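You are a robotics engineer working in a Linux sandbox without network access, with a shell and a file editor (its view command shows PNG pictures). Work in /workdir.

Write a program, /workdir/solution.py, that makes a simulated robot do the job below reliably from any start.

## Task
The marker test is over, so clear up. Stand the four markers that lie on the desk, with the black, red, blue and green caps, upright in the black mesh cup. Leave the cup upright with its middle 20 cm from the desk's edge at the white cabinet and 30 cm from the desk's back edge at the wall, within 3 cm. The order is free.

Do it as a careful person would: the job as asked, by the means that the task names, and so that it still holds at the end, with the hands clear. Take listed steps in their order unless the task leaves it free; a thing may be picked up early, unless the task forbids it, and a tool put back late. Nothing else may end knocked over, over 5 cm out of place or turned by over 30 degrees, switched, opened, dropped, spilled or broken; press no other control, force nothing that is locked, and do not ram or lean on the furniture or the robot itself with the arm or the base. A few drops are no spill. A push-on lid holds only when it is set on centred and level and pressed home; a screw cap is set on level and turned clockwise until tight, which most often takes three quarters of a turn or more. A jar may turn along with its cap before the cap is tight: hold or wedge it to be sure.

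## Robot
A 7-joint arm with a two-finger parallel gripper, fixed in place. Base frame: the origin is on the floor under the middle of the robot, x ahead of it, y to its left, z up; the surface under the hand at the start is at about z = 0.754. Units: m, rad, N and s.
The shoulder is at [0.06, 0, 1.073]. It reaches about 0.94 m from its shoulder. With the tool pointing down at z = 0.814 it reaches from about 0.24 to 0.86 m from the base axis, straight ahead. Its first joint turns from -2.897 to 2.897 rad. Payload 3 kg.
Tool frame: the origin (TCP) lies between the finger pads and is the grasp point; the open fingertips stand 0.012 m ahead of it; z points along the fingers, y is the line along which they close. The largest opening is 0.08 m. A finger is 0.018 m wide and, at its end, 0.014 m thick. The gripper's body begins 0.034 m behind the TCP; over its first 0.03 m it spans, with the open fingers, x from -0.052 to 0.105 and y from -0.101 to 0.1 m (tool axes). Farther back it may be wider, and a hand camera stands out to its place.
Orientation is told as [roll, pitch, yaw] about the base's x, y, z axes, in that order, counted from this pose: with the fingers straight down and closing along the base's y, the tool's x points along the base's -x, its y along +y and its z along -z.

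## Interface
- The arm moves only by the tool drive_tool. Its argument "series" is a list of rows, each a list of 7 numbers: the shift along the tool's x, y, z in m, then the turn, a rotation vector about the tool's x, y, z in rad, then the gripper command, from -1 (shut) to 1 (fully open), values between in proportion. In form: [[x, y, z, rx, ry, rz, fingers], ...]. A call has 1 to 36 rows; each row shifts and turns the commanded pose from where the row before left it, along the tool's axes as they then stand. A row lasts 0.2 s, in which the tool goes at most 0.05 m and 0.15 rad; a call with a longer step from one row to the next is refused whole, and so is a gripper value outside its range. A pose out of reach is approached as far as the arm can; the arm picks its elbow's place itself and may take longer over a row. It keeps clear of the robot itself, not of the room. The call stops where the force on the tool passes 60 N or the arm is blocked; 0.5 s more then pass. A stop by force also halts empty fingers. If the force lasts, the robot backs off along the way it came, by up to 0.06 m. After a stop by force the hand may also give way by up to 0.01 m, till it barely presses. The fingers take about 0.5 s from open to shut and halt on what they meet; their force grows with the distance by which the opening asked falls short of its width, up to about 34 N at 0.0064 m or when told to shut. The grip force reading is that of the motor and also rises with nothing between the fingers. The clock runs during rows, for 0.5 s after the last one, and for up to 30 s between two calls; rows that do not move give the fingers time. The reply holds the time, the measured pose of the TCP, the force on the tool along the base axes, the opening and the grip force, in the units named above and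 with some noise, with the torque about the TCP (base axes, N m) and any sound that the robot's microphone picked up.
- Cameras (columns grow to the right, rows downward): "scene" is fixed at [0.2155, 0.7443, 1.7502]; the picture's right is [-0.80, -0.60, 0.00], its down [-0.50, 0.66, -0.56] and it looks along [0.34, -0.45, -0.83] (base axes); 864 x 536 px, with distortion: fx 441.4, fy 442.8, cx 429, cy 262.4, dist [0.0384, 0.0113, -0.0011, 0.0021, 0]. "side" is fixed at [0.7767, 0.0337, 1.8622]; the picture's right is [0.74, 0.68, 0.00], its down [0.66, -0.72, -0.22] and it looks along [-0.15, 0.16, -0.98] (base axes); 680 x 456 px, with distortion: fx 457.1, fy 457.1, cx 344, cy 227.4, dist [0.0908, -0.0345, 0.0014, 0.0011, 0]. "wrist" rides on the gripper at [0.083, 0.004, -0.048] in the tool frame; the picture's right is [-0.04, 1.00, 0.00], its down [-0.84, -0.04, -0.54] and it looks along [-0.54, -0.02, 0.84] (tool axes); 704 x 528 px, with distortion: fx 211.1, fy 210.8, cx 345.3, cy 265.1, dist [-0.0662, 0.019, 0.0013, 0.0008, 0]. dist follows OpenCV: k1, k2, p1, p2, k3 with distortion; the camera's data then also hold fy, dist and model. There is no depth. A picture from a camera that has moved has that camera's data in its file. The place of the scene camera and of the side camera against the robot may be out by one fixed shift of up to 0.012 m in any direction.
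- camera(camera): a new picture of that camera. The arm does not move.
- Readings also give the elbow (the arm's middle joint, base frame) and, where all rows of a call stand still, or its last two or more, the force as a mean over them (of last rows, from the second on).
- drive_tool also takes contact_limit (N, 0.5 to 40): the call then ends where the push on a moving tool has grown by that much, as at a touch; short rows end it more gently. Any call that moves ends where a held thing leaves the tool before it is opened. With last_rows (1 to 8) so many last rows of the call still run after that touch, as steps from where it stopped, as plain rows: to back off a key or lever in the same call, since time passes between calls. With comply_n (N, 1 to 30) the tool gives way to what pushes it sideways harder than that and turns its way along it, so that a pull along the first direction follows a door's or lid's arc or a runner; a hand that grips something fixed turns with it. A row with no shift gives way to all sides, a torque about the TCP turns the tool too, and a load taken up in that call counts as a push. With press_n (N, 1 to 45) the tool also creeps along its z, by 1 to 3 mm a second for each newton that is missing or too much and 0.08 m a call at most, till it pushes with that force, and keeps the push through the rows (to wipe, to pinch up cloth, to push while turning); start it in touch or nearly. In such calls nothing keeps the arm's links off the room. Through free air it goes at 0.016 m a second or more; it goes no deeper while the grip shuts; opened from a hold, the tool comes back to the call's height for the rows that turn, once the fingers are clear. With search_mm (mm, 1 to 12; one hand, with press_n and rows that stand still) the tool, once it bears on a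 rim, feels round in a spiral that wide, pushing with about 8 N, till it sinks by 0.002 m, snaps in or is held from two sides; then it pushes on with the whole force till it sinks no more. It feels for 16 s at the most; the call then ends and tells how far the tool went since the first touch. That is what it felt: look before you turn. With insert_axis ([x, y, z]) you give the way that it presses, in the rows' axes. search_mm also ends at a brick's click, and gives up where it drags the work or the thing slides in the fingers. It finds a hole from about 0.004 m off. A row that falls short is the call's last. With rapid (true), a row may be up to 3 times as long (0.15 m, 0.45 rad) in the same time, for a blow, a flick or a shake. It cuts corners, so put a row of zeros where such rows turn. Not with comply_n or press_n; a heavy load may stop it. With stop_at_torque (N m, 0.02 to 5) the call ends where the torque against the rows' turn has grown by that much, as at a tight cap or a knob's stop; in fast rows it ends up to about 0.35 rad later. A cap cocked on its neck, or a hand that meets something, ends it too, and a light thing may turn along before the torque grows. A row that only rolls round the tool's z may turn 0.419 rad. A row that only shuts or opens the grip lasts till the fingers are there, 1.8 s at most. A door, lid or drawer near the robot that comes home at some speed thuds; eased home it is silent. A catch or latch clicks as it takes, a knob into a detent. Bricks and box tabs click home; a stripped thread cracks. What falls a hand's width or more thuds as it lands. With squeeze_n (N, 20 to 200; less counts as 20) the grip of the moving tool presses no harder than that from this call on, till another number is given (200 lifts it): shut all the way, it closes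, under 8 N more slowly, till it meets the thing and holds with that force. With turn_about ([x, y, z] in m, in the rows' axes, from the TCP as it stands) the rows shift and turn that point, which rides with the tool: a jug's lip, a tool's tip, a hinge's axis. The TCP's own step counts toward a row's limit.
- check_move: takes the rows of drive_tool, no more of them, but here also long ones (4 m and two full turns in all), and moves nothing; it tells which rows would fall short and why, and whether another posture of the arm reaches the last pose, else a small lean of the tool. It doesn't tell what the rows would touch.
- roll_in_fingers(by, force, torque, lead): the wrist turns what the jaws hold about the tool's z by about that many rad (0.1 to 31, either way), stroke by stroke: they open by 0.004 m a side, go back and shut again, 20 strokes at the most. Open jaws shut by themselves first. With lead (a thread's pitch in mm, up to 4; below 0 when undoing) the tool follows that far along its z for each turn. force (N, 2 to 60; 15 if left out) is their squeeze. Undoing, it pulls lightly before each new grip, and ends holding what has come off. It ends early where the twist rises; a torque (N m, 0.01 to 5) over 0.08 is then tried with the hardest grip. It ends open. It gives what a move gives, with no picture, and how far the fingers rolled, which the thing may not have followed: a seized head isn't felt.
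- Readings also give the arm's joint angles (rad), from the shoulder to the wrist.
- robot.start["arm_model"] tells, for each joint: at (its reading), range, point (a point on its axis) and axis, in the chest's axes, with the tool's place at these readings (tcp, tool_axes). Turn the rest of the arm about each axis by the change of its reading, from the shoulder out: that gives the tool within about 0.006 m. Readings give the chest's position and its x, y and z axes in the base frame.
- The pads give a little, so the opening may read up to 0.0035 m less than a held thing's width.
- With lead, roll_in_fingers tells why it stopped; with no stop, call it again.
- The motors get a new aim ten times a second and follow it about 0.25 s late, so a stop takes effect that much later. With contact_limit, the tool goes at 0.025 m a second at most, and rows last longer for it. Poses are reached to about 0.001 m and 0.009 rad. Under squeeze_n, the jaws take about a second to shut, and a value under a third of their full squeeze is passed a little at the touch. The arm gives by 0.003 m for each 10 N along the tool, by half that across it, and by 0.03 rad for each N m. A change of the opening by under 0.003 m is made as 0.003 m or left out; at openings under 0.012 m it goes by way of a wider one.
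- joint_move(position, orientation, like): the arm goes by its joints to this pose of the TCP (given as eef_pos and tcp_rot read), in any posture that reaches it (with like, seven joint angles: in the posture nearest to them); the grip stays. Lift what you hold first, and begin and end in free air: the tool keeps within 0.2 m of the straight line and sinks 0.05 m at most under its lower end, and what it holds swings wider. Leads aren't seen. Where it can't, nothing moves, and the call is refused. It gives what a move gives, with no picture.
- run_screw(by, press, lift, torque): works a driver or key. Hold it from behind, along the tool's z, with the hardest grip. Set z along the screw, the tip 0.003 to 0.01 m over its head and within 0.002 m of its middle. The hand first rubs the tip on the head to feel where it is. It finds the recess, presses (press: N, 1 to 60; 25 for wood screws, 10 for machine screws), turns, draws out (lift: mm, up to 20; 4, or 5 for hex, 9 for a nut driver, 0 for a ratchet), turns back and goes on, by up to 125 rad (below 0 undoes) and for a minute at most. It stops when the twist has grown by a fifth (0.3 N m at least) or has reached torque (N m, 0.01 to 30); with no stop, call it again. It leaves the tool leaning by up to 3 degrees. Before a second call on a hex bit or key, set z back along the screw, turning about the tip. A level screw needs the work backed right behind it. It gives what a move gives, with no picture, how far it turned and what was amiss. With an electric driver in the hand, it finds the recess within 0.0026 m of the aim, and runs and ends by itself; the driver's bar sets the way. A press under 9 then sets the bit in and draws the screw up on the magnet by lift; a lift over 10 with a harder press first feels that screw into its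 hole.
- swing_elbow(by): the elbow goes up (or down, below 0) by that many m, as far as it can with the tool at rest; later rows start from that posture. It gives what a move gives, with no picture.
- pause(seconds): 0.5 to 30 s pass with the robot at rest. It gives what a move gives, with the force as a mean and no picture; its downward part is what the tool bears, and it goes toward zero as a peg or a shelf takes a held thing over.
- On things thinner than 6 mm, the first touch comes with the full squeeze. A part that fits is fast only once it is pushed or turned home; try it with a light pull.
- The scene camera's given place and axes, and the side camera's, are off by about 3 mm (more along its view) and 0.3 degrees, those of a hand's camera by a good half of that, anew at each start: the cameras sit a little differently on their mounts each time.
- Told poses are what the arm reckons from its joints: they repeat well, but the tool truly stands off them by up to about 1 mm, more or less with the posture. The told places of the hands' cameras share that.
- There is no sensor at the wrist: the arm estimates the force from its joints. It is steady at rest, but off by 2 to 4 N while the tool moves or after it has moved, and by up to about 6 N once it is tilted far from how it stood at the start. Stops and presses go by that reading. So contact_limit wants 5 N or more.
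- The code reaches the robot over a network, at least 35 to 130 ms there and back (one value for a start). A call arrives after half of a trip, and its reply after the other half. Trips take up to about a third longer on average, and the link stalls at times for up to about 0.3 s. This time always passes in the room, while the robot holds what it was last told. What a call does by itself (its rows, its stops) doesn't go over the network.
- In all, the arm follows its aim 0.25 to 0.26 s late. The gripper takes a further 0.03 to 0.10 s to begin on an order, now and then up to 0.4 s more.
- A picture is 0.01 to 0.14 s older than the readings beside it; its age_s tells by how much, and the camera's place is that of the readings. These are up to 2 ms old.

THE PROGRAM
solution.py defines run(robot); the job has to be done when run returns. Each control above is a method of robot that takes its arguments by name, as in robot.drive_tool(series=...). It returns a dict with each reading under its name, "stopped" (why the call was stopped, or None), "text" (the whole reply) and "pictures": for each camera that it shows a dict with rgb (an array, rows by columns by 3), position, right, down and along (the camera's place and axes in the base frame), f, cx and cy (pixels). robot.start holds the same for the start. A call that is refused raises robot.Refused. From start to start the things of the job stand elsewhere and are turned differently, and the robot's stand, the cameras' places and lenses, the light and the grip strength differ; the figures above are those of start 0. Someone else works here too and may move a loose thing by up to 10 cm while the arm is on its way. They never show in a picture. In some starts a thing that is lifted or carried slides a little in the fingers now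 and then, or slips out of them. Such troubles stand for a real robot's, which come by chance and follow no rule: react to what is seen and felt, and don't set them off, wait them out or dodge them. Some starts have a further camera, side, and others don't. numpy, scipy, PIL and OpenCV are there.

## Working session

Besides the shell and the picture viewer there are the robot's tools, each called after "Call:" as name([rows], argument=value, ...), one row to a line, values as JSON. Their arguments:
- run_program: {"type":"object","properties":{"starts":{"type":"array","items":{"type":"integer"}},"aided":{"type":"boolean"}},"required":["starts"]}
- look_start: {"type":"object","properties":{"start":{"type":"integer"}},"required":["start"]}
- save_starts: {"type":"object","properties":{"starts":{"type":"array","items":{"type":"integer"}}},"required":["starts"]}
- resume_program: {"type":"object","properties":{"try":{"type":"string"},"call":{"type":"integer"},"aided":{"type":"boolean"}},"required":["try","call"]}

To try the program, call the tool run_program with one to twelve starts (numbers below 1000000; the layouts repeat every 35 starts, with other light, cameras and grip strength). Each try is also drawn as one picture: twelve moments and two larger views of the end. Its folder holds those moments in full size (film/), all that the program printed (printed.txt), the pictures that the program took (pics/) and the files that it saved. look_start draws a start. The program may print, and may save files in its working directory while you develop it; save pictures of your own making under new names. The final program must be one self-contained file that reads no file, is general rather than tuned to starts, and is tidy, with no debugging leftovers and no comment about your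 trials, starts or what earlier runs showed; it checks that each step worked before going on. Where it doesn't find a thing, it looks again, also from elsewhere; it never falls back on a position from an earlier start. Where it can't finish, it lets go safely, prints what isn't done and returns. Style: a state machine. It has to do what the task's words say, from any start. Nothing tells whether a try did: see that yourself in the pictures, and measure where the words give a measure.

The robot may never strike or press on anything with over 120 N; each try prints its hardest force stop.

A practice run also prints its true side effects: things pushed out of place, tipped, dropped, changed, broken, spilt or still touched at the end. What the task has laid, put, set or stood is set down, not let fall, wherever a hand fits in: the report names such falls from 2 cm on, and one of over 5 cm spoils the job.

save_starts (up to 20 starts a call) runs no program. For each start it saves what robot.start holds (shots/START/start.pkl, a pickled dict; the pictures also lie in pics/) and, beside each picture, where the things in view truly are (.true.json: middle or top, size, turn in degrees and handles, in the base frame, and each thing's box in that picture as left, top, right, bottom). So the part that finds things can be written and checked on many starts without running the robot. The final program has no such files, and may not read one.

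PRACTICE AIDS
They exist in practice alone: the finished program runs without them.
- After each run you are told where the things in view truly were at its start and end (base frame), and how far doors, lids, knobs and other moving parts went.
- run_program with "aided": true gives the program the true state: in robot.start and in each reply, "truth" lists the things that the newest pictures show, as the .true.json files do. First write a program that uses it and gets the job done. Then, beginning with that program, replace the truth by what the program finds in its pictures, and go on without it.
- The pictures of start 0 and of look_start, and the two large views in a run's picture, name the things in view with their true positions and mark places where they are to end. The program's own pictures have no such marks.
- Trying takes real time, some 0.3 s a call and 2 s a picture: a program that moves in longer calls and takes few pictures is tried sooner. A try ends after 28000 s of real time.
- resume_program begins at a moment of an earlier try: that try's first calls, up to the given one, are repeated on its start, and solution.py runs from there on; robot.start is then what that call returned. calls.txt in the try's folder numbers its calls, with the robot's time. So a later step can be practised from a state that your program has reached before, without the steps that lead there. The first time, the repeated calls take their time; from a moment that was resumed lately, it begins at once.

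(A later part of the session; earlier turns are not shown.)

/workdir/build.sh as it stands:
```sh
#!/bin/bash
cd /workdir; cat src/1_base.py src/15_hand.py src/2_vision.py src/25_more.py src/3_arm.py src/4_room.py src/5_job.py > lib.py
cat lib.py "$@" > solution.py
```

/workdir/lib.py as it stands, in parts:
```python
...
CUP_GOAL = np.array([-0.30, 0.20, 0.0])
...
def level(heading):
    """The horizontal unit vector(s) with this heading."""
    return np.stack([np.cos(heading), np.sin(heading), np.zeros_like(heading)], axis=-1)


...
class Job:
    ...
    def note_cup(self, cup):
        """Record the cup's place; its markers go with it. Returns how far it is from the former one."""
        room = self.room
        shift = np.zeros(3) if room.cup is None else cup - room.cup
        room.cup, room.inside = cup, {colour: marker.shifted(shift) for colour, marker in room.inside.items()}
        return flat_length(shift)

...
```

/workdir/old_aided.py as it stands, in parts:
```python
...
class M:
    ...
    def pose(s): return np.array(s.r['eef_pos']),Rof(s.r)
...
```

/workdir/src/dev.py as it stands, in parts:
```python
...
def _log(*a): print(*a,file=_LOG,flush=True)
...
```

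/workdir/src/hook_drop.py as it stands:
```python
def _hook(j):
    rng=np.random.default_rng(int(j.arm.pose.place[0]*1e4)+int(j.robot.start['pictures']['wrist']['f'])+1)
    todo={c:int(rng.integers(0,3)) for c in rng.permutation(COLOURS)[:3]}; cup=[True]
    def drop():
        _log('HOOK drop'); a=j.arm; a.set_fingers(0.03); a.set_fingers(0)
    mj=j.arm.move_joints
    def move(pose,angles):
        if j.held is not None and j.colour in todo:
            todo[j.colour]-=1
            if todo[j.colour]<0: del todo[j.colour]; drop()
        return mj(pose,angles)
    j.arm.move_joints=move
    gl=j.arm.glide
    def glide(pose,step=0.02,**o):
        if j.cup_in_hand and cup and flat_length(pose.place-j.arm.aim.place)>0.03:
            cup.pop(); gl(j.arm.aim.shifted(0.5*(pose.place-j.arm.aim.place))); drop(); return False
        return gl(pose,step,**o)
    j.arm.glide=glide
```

Call:
run_program(starts=[1,5,9,20], aided=true)

```text
start 1: the program ran to its end; ended at 584 s after 445 calls; force stops 0; side effects: marker red on the floor; marker red/cap came off; marker red/cap was dropped, not set down; picture: runs/011_start1/film.png
truly, at the start (base frame, m): mesh pen cup middle [0.786, -0.026, 0.792], turned -44.0 degrees; wooden desk top [0.679, 0.333, 0.742], turned -88.0 degrees; black-capped marker middle [0.459, 0.376, 0.749], turned -88.0 degrees; red-capped marker middle [0.557, 0.46, 0.749], turned -88.0 degrees; blue-capped marker middle [0.426, 0.175, 0.749], turned -88.0 degrees; green-capped marker middle [0.492, 0.277, 0.749], turned -88.0 degrees; marker cap middle [0.366, 0.173, 0.75], turned -88.0 degrees; marker cap middle [0.433, 0.276, 0.75], turned -88.0 degrees; marker cap middle [0.4, 0.374, 0.75], turned -88.0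 degrees
truly, at the end (base frame, m): mesh pen cup middle [0.67, 0.115, 0.792], turned -39.0 degrees; wooden desk top [0.679, 0.333, 0.742], turned -88.0 degrees; black-capped marker middle [0.678, 0.134, 0.814], turned 27.0 degrees; blue-capped marker middle [0.693, 0.117, 0.814], turned 51.0 degrees; green-capped marker middle [0.657, 0.095, 0.814], turned 52.0 degrees; marker cap middle [0.678, 0.135, 0.874], turned 27.0 degrees; marker cap middle [0.656, 0.096, 0.873], turned 52.0 degrees; marker cap middle [0.692, 0.118, 0.873], turned 51.0 degrees; marker cap middle [0.508, 0.38, 0.75], turned -78.0 degrees; folded paper middle [0.799, 0.186, 0.742], its own corners [[0.734, 0.22, 0.742], [0.737, 0.148, 0.743], [0.861, 0.149, 0.743], [0.858, 0.226, 0.742]], 39% lying open
bring_marker: the green marker slipped out of the fingers
bring_marker: the black marker slipped out of the fingers
bring_marker: the red marker slipped out of the fingers
Not done: the red marker is not in the cup.

start 5: the program ran to its end; ended at 293 s after 181 calls; force stops 0; side effects: none; picture: runs/011_start5/film.png
truly, at the start (base frame, m): mesh pen cup middle [0.662, 0.367, 0.8], turned -158.0 degrees; wooden desk top [0.679, 0.431, 0.75], turned -84.0 degrees; black-capped marker middle [0.456, 0.459, 0.758], turned -84.0 degrees; red-capped marker middle [0.548, 0.548, 0.758], turned -84.0 degrees; blue-capped marker middle [0.436, 0.256, 0.758], turned -84.0 degrees; green-capped marker middle [0.496, 0.363, 0.758], turned -84.0 degrees
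truly, at the end (base frame, m): mesh pen cup middle [0.686, 0.214, 0.8], turned -160.0 degrees; wooden desk top [0.679, 0.431, 0.75], turned -84.0 degrees; black-capped marker middle [0.456, 0.459, 0.758], turned -84.0 degrees; red-capped marker middle [0.548, 0.548, 0.758], turned -84.0 degrees; blue-capped marker middle [0.567, 0.341, 0.819], turned 71.0 degrees; green-capped marker middle [0.496, 0.363, 0.758], turned -84.0 degrees; marker cap middle [0.566, 0.341, 0.878], turned 71.0 degrees; marker cap middle [0.437, 0.357, 0.759], turned -84.0 degrees; folded paper middle [0.807, 0.291, 0.751], its own corners [[0.741, 0.321, 0.75], [0.748, 0.25, 0.752], [0.872, 0.259, 0.752], [0.864, 0.335, 0.75]], 39% lying open; marker cap middle [0.397, 0.453, 0.759], turned -84.0 degrees; marker cap middle [0.489, 0.543, 0.759], turned -84.0 degrees
lower_marker: the blue marker slipped out of the fingers
Not done: the black marker is not in the cup; the red marker is not in the cup; the blue marker is not in the cup; the green marker is not in the cup.

start 9: the program ran to its end; ended at 368 s after 290 calls; force stops 0; side effects: marker blue on the floor; marker blue/cap on the floor; marker green/cap on the floor; marker green/cap came off; marker green/cap was dropped, not set down; picture: runs/011_start9/film.png
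truly, at the start (base frame, m): mesh pen cup middle [0.793, -0.007, 0.799], turned -75.0 degrees; wooden desk top [0.766, 0.267, 0.749], turned -97.0 degrees; black-capped marker middle [0.554, 0.342, 0.757], turned -97.0 degrees; red-capped marker middle [0.663, 0.41, 0.757], turned -97.0 degrees; blue-capped marker middle [0.491, 0.148, 0.757], turned -97.0 degrees; green-capped marker middle [0.572, 0.239, 0.757], turned -97.0 degrees; marker cap middle [0.432, 0.155, 0.757], turned -97.0 degrees
truly, at the end (base frame, m): mesh pen cup middle [0.349, -0.243, 0.049], turned 72.0 degrees; wooden desk top [0.766, 0.267, 0.749], turned -97.0 degrees; black-capped marker middle [0.554, 0.342, 0.757], turned -97.0 degrees; red-capped marker middle [0.663, 0.41, 0.757], turned -97.0 degrees; folded paper middle [0.862, 0.103, 0.749], its own corners [[0.803, 0.146, 0.749], [0.795, 0.076, 0.75], [0.918, 0.058, 0.75], [0.927, 0.135, 0.749]], 39% lying open
lower_marker: the blue marker slipped out of the fingers
bring_marker: the green marker slipped out of the fingers
take_stock: no upright cup was found
take_stock: no upright cup was found
take_stock: no upright cup was found
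take_stock: no upright cup was found
take_stock: no upright cup was found
take_stock: no upright cup was found
take_stock: no upright cup was found
take_stock: no upright cup was found
take_stock: no upright cup was found
take_stock: no upright cup was found
Not done: the black marker is not in the cup; the red marker is not in the cup; the blue marker is not in the cup; the green marker is not in the cup.

start 20: the program crashed; ended at 0 s after 0 calls; force stops 0; side effects: none; picture: runs/011_start20/film.png
truly, at the start (base frame, m): mesh pen cup middle [0.73, 0.466, 0.808], turned 104.0 degrees; wooden desk top [0.478, 0.716, 0.758], turned -83.0 degrees; black-capped marker middle [0.255, 0.741, 0.766], turned -83.0 degrees; red-capped marker middle [0.345, 0.832, 0.766], turned -83.0 degrees; blue-capped marker middle [0.239, 0.538, 0.766], turned -83.0 degrees; green-capped marker middle [0.297, 0.645, 0.766], turned -83.0 degrees; marker cap middle [0.18, 0.531, 0.767], turned -83.0 degrees
truly, at the end (base frame, m): mesh pen cup middle [0.73, 0.466, 0.808], turned 104.0 degrees; wooden desk top [0.478, 0.716, 0.758], turned -83.0 degrees; black-capped marker middle [0.255, 0.741, 0.766], turned -83.0 degrees; red-capped marker middle [0.345, 0.832, 0.766], turned -83.0 degrees; blue-capped marker middle [0.239, 0.538, 0.766], turned -83.0 degrees; green-capped marker middle [0.297, 0.645, 0.766], turned -83.0 degrees; marker cap middle [0.18, 0.531, 0.767], turned -83.0 degrees
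Traceback (most recent call last):
  File "solution.py", line 1252, in run
    if '_hook' in globals(): _hook(j)
                             ~~~~~^^^
  File "solution.py", line 1257, in _hook
    rng=np.random.default_rng(int(j.arm.pose.place[0]*1e4)+int(j.robot.start['pictures']['wrist']['f'])+1)
  File "numpy/random/_generator.pyx", line 5082, in numpy.random._generator.default_rng
  File "numpy/random/_pcg64.pyx", line 123, in numpy.random._pcg64.PCG64.__init__
  File "numpy/random/bit_generator.pyx", line 535, in numpy.random.bit_generator.BitGenerator.__init__
  File "numpy/random/bit_generator.pyx", line 315, in numpy.random.bit_generator.SeedSequence.__init__
  File "numpy/random/bit_generator.pyx", line 389, in numpy.random.bit_generator.SeedSequence.get_assembled_entropy
  File "numpy/random/bit_generator.pyx", line 140, in numpy.random.bit_generator._coerce_to_uint32_array
  File "numpy/random/bit_generator.pyx", line 70, in numpy.random.bit_generator._int_to_uint32_array
ValueError: expected non-negative integer
```

```bash
cd /workdir && awk '/HOOK/{n++} n>=2' runs/011_start9/log.txt | sed -e 's/ q \[[^]]*\]//' | cut -c1-210 | head -150
```

```text
HOOK drop
  64 drive 86.1 [0.6333, 0.2091, 0.9293] F [0.0, -0.7, 2.1] w 0.0304 0.0  
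  65 drive 87.5 [0.6333, 0.2091, 0.9292] F [0.0, -0.7, 2.1] w 0.0 0.2  
  66 joint 89.6 [0.7436, 0.0586, 1.0258] F [1.2, 0.1, 1.8] w 0.0 0.5  
TROUBLE the blue marker slipped out of the fingers
STATE recover blue cup [0.7257 0.0466 0.7493] cpu 4.3
  67 drive 91.3 [0.7436, 0.058, 1.0259] F [0.8, -0.1, 2.2] w 0.023 0.1  
STATE take_stock blue cup [0.7257 0.0466 0.7493] cpu 4.3
  68 joint 93.2 [0.6929, 0.0984, 1.0523] F [0.4, -0.7, -0.4] w 0.023 0.1  
  69 joint 94.9 [0.6427, 0.1385, 1.0794] F [1.4, -0.5, 0.1] w 0.023 0.0  
  70 drive 96.1 [0.6428, 0.1383, 1.0796] F [1.3, -0.2, 0.0] w 0.0799 0.0  
  71 PIC wrist [('blue-', [0.637, 0.203, 0.817], 0)]
     find_cup [] [0.7202 0.051  0.7493] 
     find_marker ['black'] [0.6213 0.3361 0.7573] [-0.9934  0.1147  0.    ] 
     find_marker ['red'] [0.7291 0.405  0.7573] [-0.9935  0.1135  0.    ] 
     find_marker ['blue'] [0.5331 0.2456 0.7573] [ 0.9924 -0.1228  0.    ] 
     find_marker ['green'] [0.6387 0.2329 0.7573] [-0.9931  0.117   0.    ] 
STATE choose blue cup [0.7202 0.051  0.7493] cpu 4.9
STATE take_marker blue cup [0.7202 0.051  0.7493] cpu 5.0
  72 drive 98.5 [0.6427, 0.1383, 1.0796] F [1.3, -0.2, 0.0] w 0.0401 0.0  
  73 joint 100.4 [0.6406, 0.1624, 1.0332] F [-0.4, 0.7, -0.1] w 0.0373 0.0  
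  74 joint 102.2 [0.6383, 0.1856, 0.9866] F [0.7, -0.6, -0.2] w 0.0373 0.1  
  75 joint 104.0 [0.6363, 0.2099, 0.9404] F [0.0, 0.7, 0.6] w 0.0373 0.0  
  76 joint 105.8 [0.637, 0.2349, 0.9074] F [-2.0, 0.4, 26.4] w 0.0373 0.9  
  77 PIC wrist [('blue-', [0.642, 0.207, 0.818], 4)]
     find_marker ['blue'] None 
STATE take_stock blue cup [0.7202 0.051  0.7493] cpu 5.3
  78 joint 108.1 [0.638, 0.2104, 0.95] F [-0.3, 0.3, -1.0] w 0.0373 0.1  
  79 joint 109.9 [0.6391, 0.1868, 0.9937] F [0.1, 1.1, 0.9] w 0.0373 0.1  
  80 joint 111.7 [0.6409, 0.1628, 1.0365] F [0.4, 0.7, 1.0] w 0.0373 0.1  
  81 joint 113.5 [0.6428, 0.1391, 1.0793] F [0.4, -0.5, 0.4] w 0.0373 0.0  
  82 drive 115.0 [0.6429, 0.1389, 1.0794] F [0.5, -0.7, 0.5] w 0.0797 0.0  
  83 PIC wrist [('blue-', [0.639, 0.203, 0.817], 0)]
     find_cup [] [0.72   0.0509 0.7493] 
     find_marker ['black'] [0.6207 0.3355 0.7573] [-0.9933  0.1158  0.    ] 
     find_marker ['red'] [0.7286 0.4044 0.7573] [-0.9933  0.1157  0.    ] 
     find_marker ['blue'] [0.5331 0.2453 0.7573] [ 0.9926 -0.1217  0.    ] 
     find_marker ['green'] [0.6385 0.2327 0.7573] [-0.9934  0.1151  0.    ] 
STATE choose blue cup [0.72   0.0509 0.7493] cpu 5.9
STATE take_marker blue cup [0.72   0.0509 0.7493] cpu 6.0
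  84 drive 117.5 [0.6429, 0.1389, 1.0794] F [0.5, -0.7, 0.5] w 0.0383 0.2  
  85 joint 119.5 [0.6408, 0.1624, 1.0326] F [0.1, 0.8, -0.3] w 0.0383 0.0  
  86 joint 121.3 [0.6387, 0.1861, 0.9868] F [0.4, 0.2, 0.3] w 0.0383 0.1  
  87 joint 123.1 [0.6364, 0.2093, 0.9408] F [0.6, 0.8, -0.4] w 0.0383 0.2  
  88 joint 124.9 [0.6367, 0.2335, 0.9074] F [0.5, -0.8, 25.1] w 0.0385 0.4  
  89 PIC wrist [('blue-', [0.643, 0.207, 0.818], 3)]
     find_marker ['blue'] None 
STATE take_stock blue cup [0.72   0.0509 0.7493] cpu 6.3
  90 joint 127.1 [0.6382, 0.2094, 0.9506] F [-0.5, -0.5, 0.5] w 0.0383 0.0  
  91 joint 128.9 [0.6391, 0.1862, 0.994] F [-0.3, 0.3, -1.1] w 0.0383 0.0  
  92 joint 130.7 [0.641, 0.1625, 1.0364] F [-0.2, -0.9, -0.7] w 0.0383 0.1  
  93 joint 132.5 [0.6425, 0.1385, 1.079] F [0.0, 0.2, 0.4] w 0.0383 0.1  
  94 drive 133.5 [0.6425, 0.1385, 1.079] F [-0.1, 0.3, 0.5] w 0.0799 0.0  
  95 PIC wrist [('blue-', [0.64, 0.204, 0.817], 0)]
     find_cup [] [0.7203 0.0509 0.7493] 
     find_marker ['black'] [0.6211 0.3358 0.7573] [-0.9934  0.1147  0.    ] 
     find_marker ['red'] [0.7292 0.4051 0.7573] [-0.9936  0.1129  0.    ] 
     find_marker ['blue'] [0.5371 0.2449 0.7573] [ 0.993  -0.1177  0.    ] 
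     find_marker ['green'] [0.6387 0.2329 0.7573] [-0.9932  0.1164  0.    ] 
STATE choose blue cup [0.7203 0.0509 0.7493] cpu 6.9
STATE take_marker blue cup [0.7203 0.0509 0.7493] cpu 7.0
  96 drive 135.8 [0.6425, 0.1384, 1.079] F [-0.1, 0.3, 0.5] w 0.0401 0.0  
  97 joint 137.9 [0.6413, 0.1618, 1.0323] F [1.1, -0.7, 1.4] w 0.0373 0.0  
  98 joint 139.7 [0.6403, 0.1853, 0.9866] F [0.6, -0.7, 1.3] w 0.0373 0.0  
  99 joint 141.5 [0.6394, 0.209, 0.9399] F [-0.2, 0.0, 0.1] w 0.0373 0.1  
  100 joint 143.3 [0.6418, 0.2338, 0.9075] F [-1.1, -1.4, 24.1] w 0.0373 0.7  
  101 PIC wrist [('blue-', [0.644, 0.209, 0.818], 4)]
     find_marker ['blue'] None 
STATE take_stock blue cup [0.7203 0.0509 0.7493] cpu 7.3
  102 joint 145.5 [0.6421, 0.21, 0.951] F [0.2, -0.5, 0.8] w 0.0373 0.0  
  103 joint 147.3 [0.6418, 0.186, 0.9931] F [1.4, 0.4, -1.4] w 0.0373 0.1  
  104 joint 149.2 [0.6426, 0.1628, 1.0361] F [0.6, -1.1, -1.0] w 0.0373 0.1  
  105 joint 151.0 [0.6423, 0.1384, 1.0792] F [-0.4, -0.2, 0.5] w 0.0373 0.0  
  106 drive 152.0 [0.6424, 0.1383, 1.0794] F [-0.4, -0.2, 0.5] w 0.0799 0.1  
  107 PIC wrist [('blue-', [0.641, 0.205, 0.817], 0)]
     find_cup [] [0.7204 0.0511 0.7493] 
     find_marker ['black'] [0.6212 0.3362 0.7573] [-0.9937  0.112   0.    ] 
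     find_marker ['red'] [0.7292 0.4049 0.7573] [-0.9935  0.1139  0.    ] 
     find_marker ['blue'] [0.5373 0.2448 0.7573] [ 0.9934 -0.1146  0.    ] 
     find_marker ['green'] [0.6389 0.2329 0.7573] [-0.9933  0.1154  0.    ] 
STATE choose blue cup [0.7204 0.0511 0.7493] cpu 7.9
STATE take_marker blue cup [0.7204 0.0511 0.7493] cpu 8.0
  108 drive 155.1 [0.6424, 0.1383, 1.0794] F [-0.4, -0.1, 0.5] w 0.0371 0.0  
  109 joint 157.0 [0.6414, 0.162, 1.0332] F [0.1, -0.9, 1.5] w 0.0371 0.0  
  110 joint 158.8 [0.6406, 0.186, 0.9872] F [0.7, 0.4, -0.5] w 0.0371 0.1  
  111 joint 160.6 [0.6396, 0.2094, 0.9403] F [0.2, 0.7, 0.4] w 0.0371 0.0  
  112 joint 162.5 [0.6416, 0.2336, 0.9076] F [-1.1, -1.0, 23.4] w 0.0373 0.2  
  113 PIC wrist [('blue-', [0.645, 0.209, 0.818], 4)]
     find_marker ['blue'] None 
STATE take_stock blue cup [0.7204 0.0511 0.7493] cpu 8.3
  114 joint 164.6 [0.6419, 0.2092, 0.951] F [0.7, 0.1, -0.6] w 0.0371 0.0  
  115 joint 166.4 [0.642, 0.1865, 0.9934] F [0.6, -0.1, -0.5] w 0.0371 0.0  
  116 joint 168.2 [0.6421, 0.1619, 1.0366] F [0.6, -0.2, 0.2] w 0.0371 0.1  
  117 joint 170.1 [0.643, 0.1385, 1.0797] F [0.4, -0.1, 0.2] w 0.0371 0.0  
  118 drive 171.1 [0.6428, 0.1387, 1.0794] F [0.0, -0.1, 0.1] w 0.0797 0.1  
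  119 PIC wrist [('blue-', [0.643, 0.206, 0.817], 0)]
     find_cup [] [0.7203 0.051  0.7493] 
     find_marker ['black'] [0.621  0.3357 0.7573] [-0.9933  0.1153  0.    ] 
     find_marker ['red'] [0.7291 0.4047 0.7573] [-0.9932  0.1166  0.    ] 
     find_marker ['blue'] [0.539  0.2445 0.7573] [ 0.9937 -0.1118  0.    ] 
     find_marker ['green'] [0.6387 0.2329 0.7573] [-0.9933  0.1155  0.    ] 
STATE choose blue cup [0.7203 0.051  0.7493] cpu 8.9
STATE take_marker blue cup [0.7203 0.051  0.7493] cpu 9.0
  120 drive 173.4 [0.6428, 0.1387, 1.0794] F [0.0, -0.1, 0.1] w 0.0398 0.1  
  121 joint 175.4 [0.6425, 0.1621, 1.0336] F [0.7, -1.3, 0.0] w 0.0367 0.1  
  122 joint 177.2 [0.6412, 0.1859, 0.9867] F [-0.2, -0.7, 0.2] w 0.0367 0.1  
  123 joint 179.0 [0.6409, 0.2094, 0.9406] F [0.2, -0.2, 1.9] w 0.0367 0.1  
  124 joint 180.8 [0.6438, 0.2339, 0.9076] F [0.0, -1.0, 24.0] w 0.0369 0.2  
  125 PIC wrist [('blue-', [0.647, 0.21, 0.818], 4)]
     find_marker ['blue'] None 
STATE take_stock blue cup [0.7203 0.051  0.7493] cpu 9.3
  126 joint 182.9 [0.6434, 0.2105, 0.9506] F [-0.6, 0.0, 0.8] w 0.0367 0.0  
  127 joint 184.8 [0.6433, 0.1859, 0.9932] F [0.2, 0.0, -1.1] w 0.0367 0.0  
  128 joint 186.6 [0.6432, 0.1623, 1.0365] F [-0.2, 0.6, -0.5] w 0.0367 0.0  
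  129 joint 188.4 [0.6431, 0.1385, 1.0793] F [0.5, 0.1, 0.0] w 0.0367 0.0  
  130 drive 189.6 [0.6432, 0.1385, 1.0791] F [0.5, 0.2, 0.1] w 0.0797 0.1  
  131 PIC wrist [('blue-', [0.644, 0.207, 0.817], 0)]
     find_cup [] [0.7201 0.0508 0.7493] 
     find_marker ['black'] [0.6209 0.3356 0.7573] [-0.9934  0.1147  0.    ] 
     find_marker ['red'] [0.729  0.4046 0.7573] [-0.9933  0.1154  0.    ] 
     find_marker ['blue'] None 
     find_marker ['green'] [0.6387 0.2326 0.7573] [-0.9931  0.1169  0.    ] 
  132 joint 191.6 [0.4998, 0.2975, 1.0791] F [1.4, -0.9, 0.9] w 0.0797 0.1  
  133 PIC wrist []
     find_marker ['blue'] [0.6179 0.2378 0.7573] [ 0.8279 -0.5609  0.    ] 
STATE choose blue cup [0.7201 0.0508 0.7493] cpu 10.0
STATE take_marker green cup [0.7201 0.0508 0.7493] cpu 10.1
  134 drive 193.7 [0.4998, 0.2962, 1.0791] F [1.1, -1.0, 0.2] w 0.0398 0.1  
  135 joint 195.2 [0.5183, 0.2704, 0.9873] F [1.4, -0.8, 1.1] w 0.0398 0.0  
  136 joint 196.6 [0.5376, 0.2449, 0.8945] F [0.5, -0.6, 0.7] w 0.0398 0.1  
  137 PIC wrist []
     find_marker ['green'] [0.638  0.2324 0.7573] [-0.9934  0.115   0.    ] 
  138 joint 198.1 [0.5371, 0.2445, 0.809] F [0.3, -0.1, 0.8] w 0.0398 0.0  
  139 PIC wrist []
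     find_marker ['green'] [0.6458 0.2313 0.7573] [-0.9933  0.1153  0.    ] 
  140 drive 201.3 [0.5364, 0.2441, 0.7648] F [0.5, -0.9, 0.7] w 0.0398 0.0 {'contact_limit': 6} 
  141 drive 202.9 [0.5364, 0.2439, 0.7646] F [0.5, -0.9, 0.6] w 0.0155 20.2 {'squeeze_n': 22} 
  142 drive 204.4 [0.5358, 0.2442, 0.8092] F [0.8, -0.9, -0.2] w 0.0155 20.3  
STATE bring_marker green cup [0.7201 0.0508 0.7493] cpu 10.4
  143 joint 206.8 [0.5853, 0.2262, 0.8692] F [-0.3, -1.5, 1.0] w 0.0155 20.5  
HOOK drop
  144 drive 207.9 [0.5853, 0.2264, 0.869] F [-0.5, -1.3, 0.4] w 0.0304 0.0  
  145 drive 209.3 [0.5853, 0.2264, 0.8689] F [-0.5, -1.3, 0.4] w 0.0 0.0  
  146 joint 211.2 [0.6346, 0.2088, 0.929] F [-0.2, -1.2, 0.9] w 0.0 0.0  
TROUBLE the green marker slipped out of the fingers
STATE recover green cup [0.7201 0.0508 0.7493] cpu 10.5
  147 drive 212.2 [0.6345, 0.2087, 0.929] F [-0.3, -1.3, 1.1] w 0.023 0.1  
  148 drive 214.4 [0.6342, 0.2083, 0.9991] F [0.7, -2.0, 0.8] w 0.023 0.1  
STATE take_stock green cup [0.7201 0.0508 0.7493] cpu 10.5
  149 joint 216.1 [0.6388, 0.1728, 1.039] F [-0.8, -0.4, -0.5] w 0.023 0.1  
```

View /workdir/runs/011_start9/film.png

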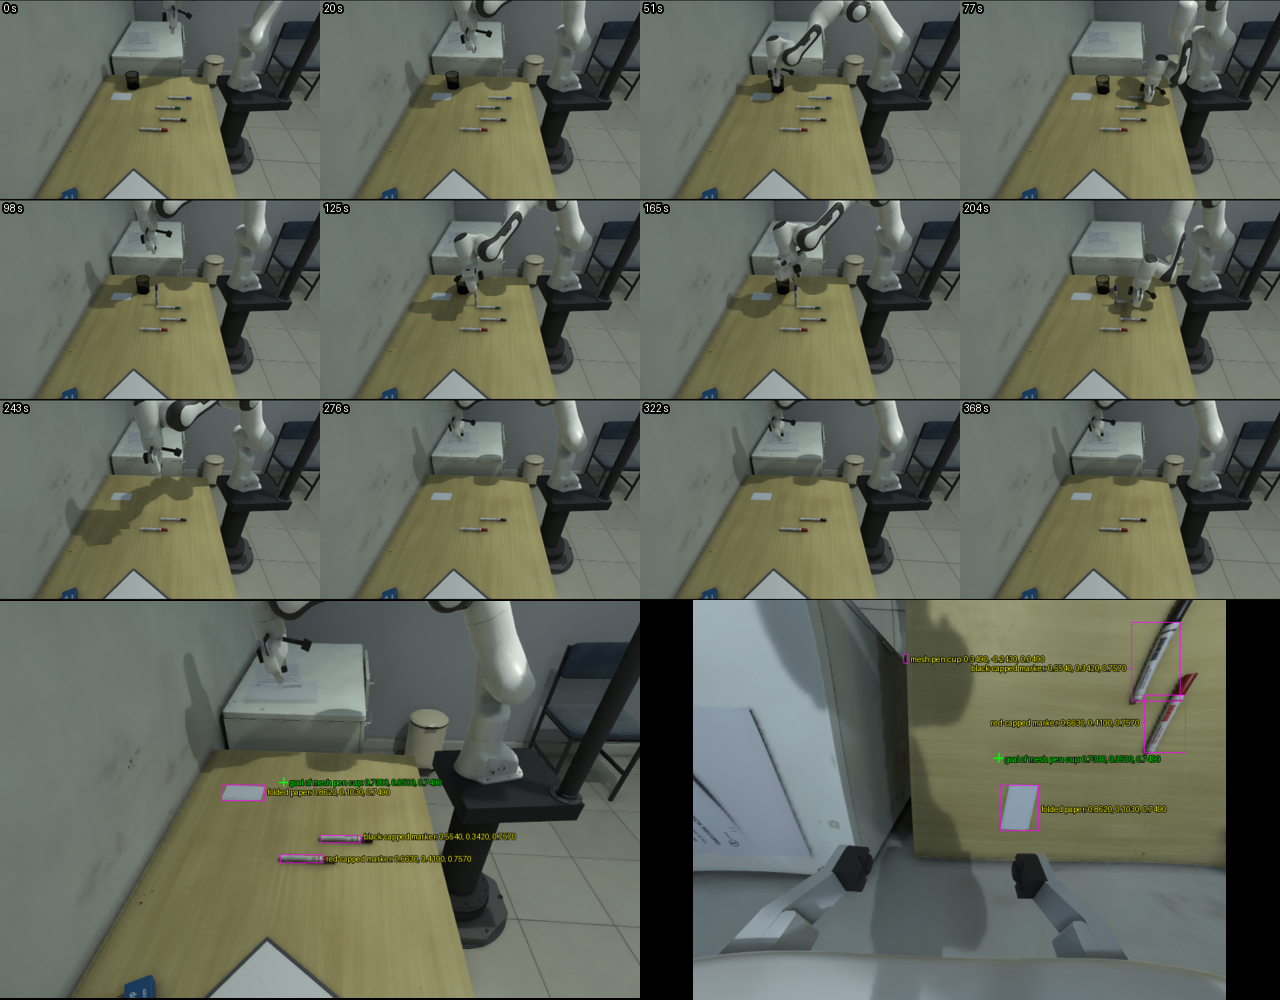

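```bash
cd /workdir && awk '/HOOK/{n++} n>=3' runs/011_start9/log.txt | sed -e 's/ q \[[^]]*\]//' | cut -c1-250 | head -50; echo; grep -A14 HOOK runs/011_start1/log.txt | grep -E "HOOK|PIC|find_marker" | cut -c1-200;  grep -B1 HOOK runs/011_start1/log.txt | cut -c1-100
```

```text
HOOK drop
  144 drive 207.9 [0.5853, 0.2264, 0.869] F [-0.5, -1.3, 0.4] w 0.0304 0.0  
  145 drive 209.3 [0.5853, 0.2264, 0.8689] F [-0.5, -1.3, 0.4] w 0.0 0.0  
  146 joint 211.2 [0.6346, 0.2088, 0.929] F [-0.2, -1.2, 0.9] w 0.0 0.0  
TROUBLE the green marker slipped out of the fingers
STATE recover green cup [0.7201 0.0508 0.7493] cpu 10.5
  147 drive 212.2 [0.6345, 0.2087, 0.929] F [-0.3, -1.3, 1.1] w 0.023 0.1  
  148 drive 214.4 [0.6342, 0.2083, 0.9991] F [0.7, -2.0, 0.8] w 0.023 0.1  
STATE take_stock green cup [0.7201 0.0508 0.7493] cpu 10.5
  149 joint 216.1 [0.6388, 0.1728, 1.039] F [-0.8, -0.4, -0.5] w 0.023 0.1  
  150 joint 217.9 [0.6429, 0.1386, 1.0797] F [-0.9, -0.9, 0.0] w 0.023 0.1  
  151 drive 219.1 [0.6429, 0.1385, 1.0798] F [-0.1, -0.6, 0.0] w 0.0797 0.1  
  152 PIC wrist [('mesh ', [0.349, -0.243, 0.049], 0), ('blue-', [0.127, 2.259, 0.007], 90), ('green', [0.971, 1.704, 0.757], 90)]
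     find_cup [] None 
     find_marker ['black'] [0.621  0.3357 0.7573] [-0.9934  0.1151  0.    ] 
     find_marker ['red'] [0.7289 0.4046 0.7573] [-0.9933  0.1155  0.    ] 
     find_marker ['blue'] None 
     find_marker ['green'] None 
  153 joint 221.1 [0.5001, 0.2969, 1.0789] F [0.8, 0.5, 1.2] w 0.0797 0.0  
  154 PIC wrist []
     find_cup [] None 
     find_marker ['blue'] None 
     find_marker ['green'] None 
  155 joint 223.6 [0.4705, 0.039, 1.0793] F [-0.4, 0.8, 0.2] w 0.0797 0.0  
  156 PIC wrist []
     find_cup [] None 
     find_marker ['blue'] None 
     find_marker ['green'] None 
  157 joint 225.9 [0.5478, 0.1975, 1.0791] F [0.1, 0.2, -0.4] w 0.0797 0.0  
  158 joint 227.8 [0.6244, 0.3565, 1.0794] F [0.0, -0.2, 0.2] w 0.0797 0.0  
  159 PIC wrist []
     find_cup [] None 
     find_marker ['blue'] None 
     find_marker ['green'] None 
  160 joint 230.5 [0.7183, -0.0503, 1.0791] F [0.4, 0.2, 0.4] w 0.0797 0.0  
  161 PIC wrist []
     find_cup [] None 
     find_marker ['blue'] None 
     find_marker ['green'] None 
  162 PIC scene []
     find_cup [] None 
     find_marker ['blue'] None 
     find_marker ['green'] None 
  163 PIC side []
     find_cup [] None 
     find_marker ['blue'] None 
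     find_marker ['green'] None 
TROUBLE no upright cup was found
STATE recover green cup [0.7201 0.0508 0.7493] cpu 11.7
  164 drive 232.6 [0.718, -0.0523, 1.0792] F [0.8, 0.6, 0.1] w 0.0797 0.0  

HOOK drop
  35 PIC wrist [('mesh ', [0.73, 0.052, 0.792], 0)]
HOOK drop
  101 PIC wrist [('green', [0.493, 0.28, 0.75], 90)]
HOOK drop
  159 PIC wrist [('black', [0.516, 0.245, 0.75], 90)]
     find_marker ['black'] [0.5502 0.3067 0.7496] [-0.4778 -0.8785  0.    ] 
HOOK drop
  217 PIC wrist [('red-c', [0.407, 1.951, 0.0], 90)]
     find_marker ['red'] None 
  25 drive 36.5 [0.7288, 0.0851, 0.8599] F [0.6, 1.6, -1.4] w 0.004 30.1 q [0.17, 0.64, -0.05, 1.71,
HOOK drop
--
STATE bring_marker green cup [0.6697 0.1137 0.7416] cpu 6.4
HOOK drop
--
  150 joint 222.5 [0.5222, 0.2995, 0.8818] F [-2.2, 0.7, -1.1] w 0.0152 19.1 q [0.94, 0.43, -0.14, 2
HOOK drop
--
  208 joint 309.2 [0.5456, 0.3606, 0.8621] F [-3.1, 0.3, -1.5] w 0.0148 18.1 q [0.89, 0.55, -0.11, 1
HOOK drop
```

```bash
cd /workdir && sed -i 's/default_rng(int(j.arm.pose.place\[0\]\*1e4)/default_rng(abs(int(j.arm.pose.place[0]*1e4))/' src/hook_drop.py && cat > src/hook_cup.py <<'E'
def _hook(j):
    rng=np.random.default_rng(abs(int(j.arm.pose.place[0]*1e4))+int(j.robot.start['pictures']['wrist']['f'])+1)
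    true=CUP_GOAL.copy(); n=int(rng.integers(1,4)); CUP_GOAL[:]=true+0.07*level(rng.uniform(-2.2,1.5)); _log('HOOK',n,CUP_GOAL)
    lah=j.look_at_held; todo=[1]
    def look():
        v=lah()
        if todo and len(j.room.inside)==n:
            todo.pop(); CUP_GOAL[:]=true; j.note_cup(j.room.goal); _log('HOOK moved')
        return v
    j.look_at_held=look
E
./build.sh src/dev.py src/hook_cup.py
```

```text
(no output)
```

Call:
run_program(starts=[1,5,9,20], aided=true)

```text
start 1: the program ran to its end; ended at 405 s after 291 calls; force stops 0; side effects: none; picture: runs/012_start1/film.png
truly, at the start (base frame, m): mesh pen cup middle [0.786, -0.026, 0.792], turned -44.0 degrees; wooden desk top [0.679, 0.333, 0.742], turned -88.0 degrees; black-capped marker middle [0.459, 0.376, 0.749], turned -88.0 degrees; red-capped marker middle [0.557, 0.46, 0.749], turned -88.0 degrees; blue-capped marker middle [0.426, 0.175, 0.749], turned -88.0 degrees; green-capped marker middle [0.492, 0.277, 0.749], turned -88.0 degrees; marker cap middle [0.366, 0.173, 0.75], turned -88.0 degrees; marker cap middle [0.433, 0.276, 0.75], turned -88.0 degrees; marker cap middle [0.4, 0.374, 0.75], turned -88.0 degrees
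truly, at the end (base frame, m): mesh pen cup middle [0.731, 0.079, 0.792], turned -42.0 degrees; wooden desk top [0.679, 0.333, 0.742], turned -88.0 degrees; black-capped marker middle [0.742, 0.098, 0.814], turned 39.0 degrees; red-capped marker middle [0.557, 0.494, 0.75], turned -46.0 degrees; blue-capped marker middle [0.753, 0.081, 0.814], turned 41.0 degrees; green-capped marker middle [0.719, 0.057, 0.814], turned 40.0 degrees; marker cap middle [0.742, 0.099, 0.873], turned 39.0 degrees; marker cap middle [0.752, 0.082, 0.873], turned 41.0 degrees; marker cap middle [0.718, 0.057, 0.873], turned 40.0 degrees; folded paper middle [0.799, 0.186, 0.742], its own corners [[0.734, 0.22, 0.742], [0.737, 0.148, 0.743], [0.861, 0.149, 0.743], [0.858, 0.226, 0.742]], 39% lying open
bring_marker: the cup is not where it was
take_cup: the hand cannot get to a place that it needs
take_cup: the hand cannot get to a place that it needs
take_cup: the hand cannot get to a place that it needs
take_cup: the hand cannot get to a place that it needs
take_cup: the hand cannot get to a place that it needs
take_cup: the hand cannot get to a place that it needs
take_cup: the hand cannot get to a place that it needs
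take_cup: the hand cannot get to a place that it needs
take_cup: the hand cannot get to a place that it needs
take_cup: the hand cannot get to a place that it needs
Not done: the red marker is not in the cup; the cup is not in its place.

start 5: the program ran to its end; ended at 355 s after 252 calls; force stops 0; side effects: none; picture: runs/012_start5/film.png
truly, at the start (base frame, m): mesh pen cup middle [0.662, 0.367, 0.8], turned -158.0 degrees; wooden desk top [0.679, 0.431, 0.75], turned -84.0 degrees; black-capped marker middle [0.456, 0.459, 0.758], turned -84.0 degrees; red-capped marker middle [0.548, 0.548, 0.758], turned -84.0 degrees; blue-capped marker middle [0.436, 0.256, 0.758], turned -84.0 degrees; green-capped marker middle [0.496, 0.363, 0.758], turned -84.0 degrees
truly, at the end (base frame, m): mesh pen cup middle [0.722, 0.276, 0.801], turned -158.0 degrees; wooden desk top [0.679, 0.431, 0.75], turned -84.0 degrees; black-capped marker middle [0.501, 0.464, 0.758], turned -75.0 degrees; red-capped marker middle [0.548, 0.548, 0.758], turned -84.0 degrees; blue-capped marker middle [0.714, 0.249, 0.823], turned 52.0 degrees; green-capped marker middle [0.74, 0.282, 0.823], turned 64.0 degrees; marker cap middle [0.739, 0.282, 0.882], turned 64.0 degrees; marker cap middle [0.712, 0.249, 0.882], turned 52.0 degrees; folded paper middle [0.808, 0.29, 0.751], its own corners [[0.743, 0.322, 0.75], [0.749, 0.25, 0.75], [0.873, 0.258, 0.756], [0.866, 0.334, 0.75]], 38% lying open; marker cap middle [0.444, 0.448, 0.759], turned -75.0 degrees; marker cap middle [0.489, 0.543, 0.759], turned -84.0 degrees
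bring_marker: the cup is not where it was
take_cup: the hand cannot get to a place that it needs
take_cup: the hand cannot get to a place that it needs
take_cup: the hand cannot get to a place that it needs
take_cup: the hand cannot get to a place that it needs
take_cup: the hand cannot get to a place that it needs
take_cup: the hand cannot get to a place that it needs
take_cup: the hand cannot get to a place that it needs
take_cup: the hand cannot get to a place that it needs
take_cup: the hand cannot get to a place that it needs
take_cup: the hand cannot get to a place that it needs
Not done: the black marker is not in the cup; the red marker is not in the cup; the cup is not in its place.

start 9: the program ran to its end; ended at 318 s after 209 calls; force stops 0; side effects: none; picture: runs/012_start9/film.png
truly, at the start (base frame, m): mesh pen cup middle [0.793, -0.007, 0.799], turned -75.0 degrees; wooden desk top [0.766, 0.267, 0.749], turned -97.0 degrees; black-capped marker middle [0.554, 0.342, 0.757], turned -97.0 degrees; red-capped marker middle [0.663, 0.41, 0.757], turned -97.0 degrees; blue-capped marker middle [0.491, 0.148, 0.757], turned -97.0 degrees; green-capped marker middle [0.572, 0.239, 0.757], turned -97.0 degrees; marker cap middle [0.432, 0.155, 0.757], turned -97.0 degrees
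truly, at the end (base frame, m): mesh pen cup middle [0.725, 0.052, 0.799], turned -82.0 degrees; wooden desk top [0.766, 0.267, 0.749], turned -97.0 degrees; black-capped marker middle [0.742, 0.065, 0.821], turned 28.0 degrees; red-capped marker middle [0.706, 0.051, 0.821], turned 29.0 degrees; blue-capped marker middle [0.715, 0.03, 0.821], turned 17.0 degrees; green-capped marker middle [0.751, 0.049, 0.821], turned 22.0 degrees; marker cap middle [0.705, 0.052, 0.881], turned 29.0 degrees; marker cap middle [0.742, 0.066, 0.881], turned 28.0 degrees; marker cap middle [0.714, 0.03, 0.881], turned 17.0 degrees; marker cap middle [0.751, 0.049, 0.881], turned 22.0 degrees; folded paper middle [0.862, 0.103, 0.75], its own corners [[0.803, 0.146, 0.749], [0.795, 0.075, 0.751], [0.918, 0.058, 0.752], [0.927, 0.134, 0.749]], 39% lying open
bring_marker: the cup is not where it was
Done: the four markers stand in the cup, and the cup is in its place.

start 20: the program ran to its end; ended at 485 s after 377 calls; force stops 0; side effects: marker red/cap came off; marker red/cap was dropped, not set down; picture: runs/012_start20/film.png
truly, at the start (base frame, m): mesh pen cup middle [0.73, 0.466, 0.808], turned 104.0 degrees; wooden desk top [0.478, 0.716, 0.758], turned -83.0 degrees; black-capped marker middle [0.255, 0.741, 0.766], turned -83.0 degrees; red-capped marker middle [0.345, 0.832, 0.766], turned -83.0 degrees; blue-capped marker middle [0.239, 0.538, 0.766], turned -83.0 degrees; green-capped marker middle [0.297, 0.645, 0.766], turned -83.0 degrees; marker cap middle [0.18, 0.531, 0.767], turned -83.0 degrees
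truly, at the end (base frame, m): mesh pen cup middle [0.498, 0.569, 0.808], turned 101.0 degrees; wooden desk top [0.478, 0.716, 0.758], turned -83.0 degrees; black-capped marker middle [0.494, 0.591, 0.831], turned 77.0 degrees; red-capped marker middle [0.432, 1.461, 0.766], turned -128.0 degrees; blue-capped marker middle [0.502, 0.544, 0.831], turned 84.0 degrees; green-capped marker middle [0.515, 0.587, 0.831], turned 77.0 degrees; marker cap middle [0.493, 0.591, 0.89], turned 77.0 degrees; marker cap middle [0.501, 0.544, 0.89], turned 84.0 degrees; marker cap middle [0.514, 0.587, 0.89], turned 77.0 degrees; folded paper middle [0.61, 0.579, 0.759], its own corners [[0.543, 0.608, 0.758], [0.551, 0.537, 0.76], [0.675, 0.548, 0.76], [0.665, 0.625, 0.758]], 39% lying open
take_marker: the fingers missed the red marker
Not done: the red marker is not in the cup.
```

```bash
cd /workdir && grep -n "HOOK" runs/012_start20/log.txt; grep -B22 -A10 "TROUBLE" runs/012_start20/log.txt | cut -c1-230 | head -60; echo; grep -B16 -A3 "TROUBLE" runs/007_start13/log.txt | cut -c1-230 | head -30; echo; grep -A16 "take_marker red" runs/007_start20/log.txt | cut -c1-200 | head -24
```

```text
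1:HOOK 3 [-0.2804  0.2672  0.    ]
  121 PIC wrist []
  122 joint 189.7 [0.3733, 0.5951, 0.9282] F [1.2, -1.9, -0.8] w 0.0801 0.1 q [1.52, 0.75, -0.16, 1.66, -1.36, 1.43, -0.7]  
  123 joint 191.2 [0.363, 0.5448, 0.9283] F [1.6, -0.8, -0.7] w 0.0801 0.2 q [1.48, 0.44, -0.2, 2.13, -1.75, 1.05, -0.57]  
  124 PIC wrist []
     find_cup [] [0.4977 0.5678 0.7581] 
     find_cup [] [0.499  0.5673 0.7581] 
     find_cup [] [0.4992 0.5679 0.7581] 
     find_inside ['black'] [0.4946 0.5897 0.7621] [0. 0. 1.] 
     find_inside ['blue'] [0.5026 0.5437 0.7621] [0. 0. 1.] 
     find_inside ['green'] [0.5166 0.5837 0.7621] [0. 0. 1.] 
STATE choose black cup [0.4986 0.5677 0.7581] cpu 11.7
STATE take_marker red cup [0.4986 0.5677 0.7581] cpu 11.8
  125 drive 194.7 [0.363, 0.545, 0.9282] F [1.5, -0.8, -0.9] w 0.0377 0.2 q [1.48, 0.44, -0.2, 2.13, -1.75, 1.06, -0.58]  
  126 joint 199.8 [0.3232, 0.6848, 0.9157] F [1.1, -1.6, -0.1] w 0.0377 0.0 q [1.47, 0.73, -0.12, 1.56, -1.16, 1.0, -1.19]  
  127 joint 201.7 [0.284, 0.8248, 0.9035] F [0.8, -0.8, 0.3] w 0.0377 0.1 q [1.41, 1.12, -0.06, 0.87, -0.57, 0.89, -1.86]  
  128 PIC wrist []
     find_marker ['red'] [0.4167 0.8398 0.7661] [-0.9937 -0.1118  0.    ] 
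  129 joint 206.3 [0.2875, 0.8239, 0.8199] F [-1.3, -0.5, 0.4] w 0.0377 0.1 q [1.4, 1.29, -0.07, 0.76, -0.59, 0.83, -1.81]  
  130 PIC wrist [('small', [0.346, 1.253, 0.762], 0)]
     find_marker ['red'] [0.4161 0.8392 0.7661] [-0.994  -0.1096  0.    ] 
  131 drive 209.4 [0.2874, 0.8235, 0.7741] F [-0.8, 0.0, 0.6] w 0.0377 0.1 q [1.4, 1.47, -0.08, 0.55, -0.57, 0.86, -1.83] {'contact_limit': 6} 
  132 drive 212.0 [0.2876, 0.8234, 0.7746] F [-0.1, 0.7, -0.8] w 0.0 16.6 q [1.4, 1.46, -0.08, 0.57, -0.57, 0.85, -1.82] {'squeeze_n': 22} 
TROUBLE the fingers missed the red marker
STATE recover red cup [0.4986 0.5677 0.7581] cpu 19.0
  133 drive 212.9 [0.2876, 0.8234, 0.7746] F [0.0, 0.7, -0.7] w 0.0229 0.0 q [1.4, 1.46, -0.08, 0.57, -0.57, 0.85, -1.82]  
  134 drive 214.9 [0.2875, 0.8237, 0.8445] F [-1.2, 0.2, 0.5] w 0.0229 0.0 q [1.4, 1.23, -0.06, 0.82, -0.6, 0.84, -1.81]  
STATE take_stock red cup [0.4986 0.5677 0.7581] cpu 19.0
  135 joint 217.0 [0.3207, 0.7367, 0.9261] F [0.3, -0.6, 0.0] w 0.0229 0.1 q [1.34, 0.83, -0.06, 1.24, -0.36, 0.96, -0.84]  
  136 joint 218.9 [0.3541, 0.6502, 1.0077] F [0.7, -0.6, 0.6] w 0.0229 0.1 q [1.18, 0.57, -0.02, 1.41, -0.1, 1.16, 0.02]  
  137 joint 220.7 [0.3869, 0.5639, 1.0887] F [1.3, -0.5, -0.4] w 0.0229 0.0 q [1.02, 0.39, -0.03, 1.47, 0.17, 1.41, 0.85]  
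  138 drive 221.9 [0.3869, 0.564, 1.0886] F [1.0, -0.4, -0.5] w 0.0801 0.1 q [1.02, 0.39, -0.03, 1.47, 0.17, 1.41, 0.85]  
  139 PIC wrist [('red-c', [0.432, 1.461, 0.766], 90)]
     find_cup [] [0.4965 0.5682 0.7581] 


STATE take_marker red cup [0.4815 0.4988 0.7581] cpu 7.7
  134 drive 200.6 [0.3769, 0.5925, 0.9184] F [2.1, -3.0, -1.7] w 0.04 0.0 q [1.48, 1.03, -0.18, 1.13, -0.92, 1.78, -0.89]  
  135 joint 205.8 [0.3299, 0.709, 0.9116] F [1.2, -2.0, 0.1] w 0.0369 0.0 q [1.45, 1.01, -0.11, 1.01, -0.74, 1.38, -1.4]  
  136 joint 207.2 [0.2844, 0.8241, 0.9035] F [-0.6, -0.4, -0.9] w 0.0369 0.1 q [1.41, 1.11, -0.05, 0.87, -0.58, 0.89, -1.86]  
  137 PIC wrist []
     find_marker ['red'] [0.4167 0.8399 0.7664] [-0.9936 -0.1126  0.    ]
  138 joint 212.1 [0.2874, 0.8238, 0.8192] F [-0.3, -0.3, -0.6] w 0.0369 0.0 q [1.4, 1.3, -0.06, 0.75, -0.59, 0.83, -1.82]  
  139 PIC wrist [('small', [0.346, 1.253, 0.762], 0)]
     find_marker ['red'] [0.4167 0.8393 0.7664] [-0.9939 -0.11    0.    ]
  140 drive 215.2 [0.2877, 0.8235, 0.7747] F [0.3, -0.6, 0.7] w 0.0369 0.0 q [1.4, 1.48, -0.07, 0.54, -0.57, 0.87, -1.84] {'contact_limit': 6} 
  141 drive 217.2 [0.2876, 0.8236, 0.7747] F [0.8, -0.4, 1.5] w 0.014 20.9 q [1.4, 1.48, -0.07, 0.53, -0.57, 0.87, -1.84] {'squeeze_n': 22} 
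  142 drive 218.7 [0.288, 0.8233, 0.8192] F [-1.1, -0.7, -0.9] w 0.014 20.5 q [1.4, 1.29, -0.06, 0.75, -0.6, 0.83, -1.81]  
STATE lay_marker_down red cup [0.4815 0.4988 0.7581] cpu 15.2
  143 joint 220.7 [0.2851, 0.7571, 0.8194] F [0.4, -0.2, 0.2] w 0.014 20.9 q [1.28, 0.93, -0.02, 1.46, -0.6, 0.33, -2.2]  
  144 joint 222.2 [0.282, 0.6909, 0.8197] F [-0.3, 1.2, -0.5] w 0.014 20.6 q [1.22, 0.78, -0.01, 1.84, -0.42, -0.1, -2.77]  
  145 drive 225.2 [0.2812, 0.6913, 0.7747] F [0.1, -0.3, 0.8] w 0.014 20.4 q [1.25, 0.9, -0.06, 1.79, -0.42, -0.15, -2.74] {'contact_limit': 6} 
  146 drive 226.2 [0.282, 0.6912, 0.7747] F [-1.3, 0.0, -0.3] w 0.0382 0.1 q [1.25, 0.9, -0.06, 1.78, -0.42, -0.15, -2.74]  
--
STATE take_marker red cup [0.482  0.4994 0.7581] cpu 15.6
  154 drive 240.1 [0.4178, 0.5678, 1.0878] F [1.8, 0.2, 0.2] w 0.04 0.0 q [0.97, 0.48, -0.01, 1.34, 0.16, 1.46, 0.83]  
  155 joint 242.1 [0.2823, 0.7003, 0.9026] F [-0.8, 0.1, -0.4] w 0.0369 0.0 q [1.23, 0.65, 0.04, 1.66, -0.05, 0.58, 0.04]  
  156 PIC wrist []
     find_marker ['red'] [0.3223 0.8178 0.7664] [-0.3125 -0.9499  0.    ]
  157 joint 243.3 [0.2827, 0.6979, 0.8191] F [-0.7, 0.2, -0.3] w 0.0369 0.1 q [1.23, 0.79, 0.04, 1.65, -0.06, 0.44, 0.05]  
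```

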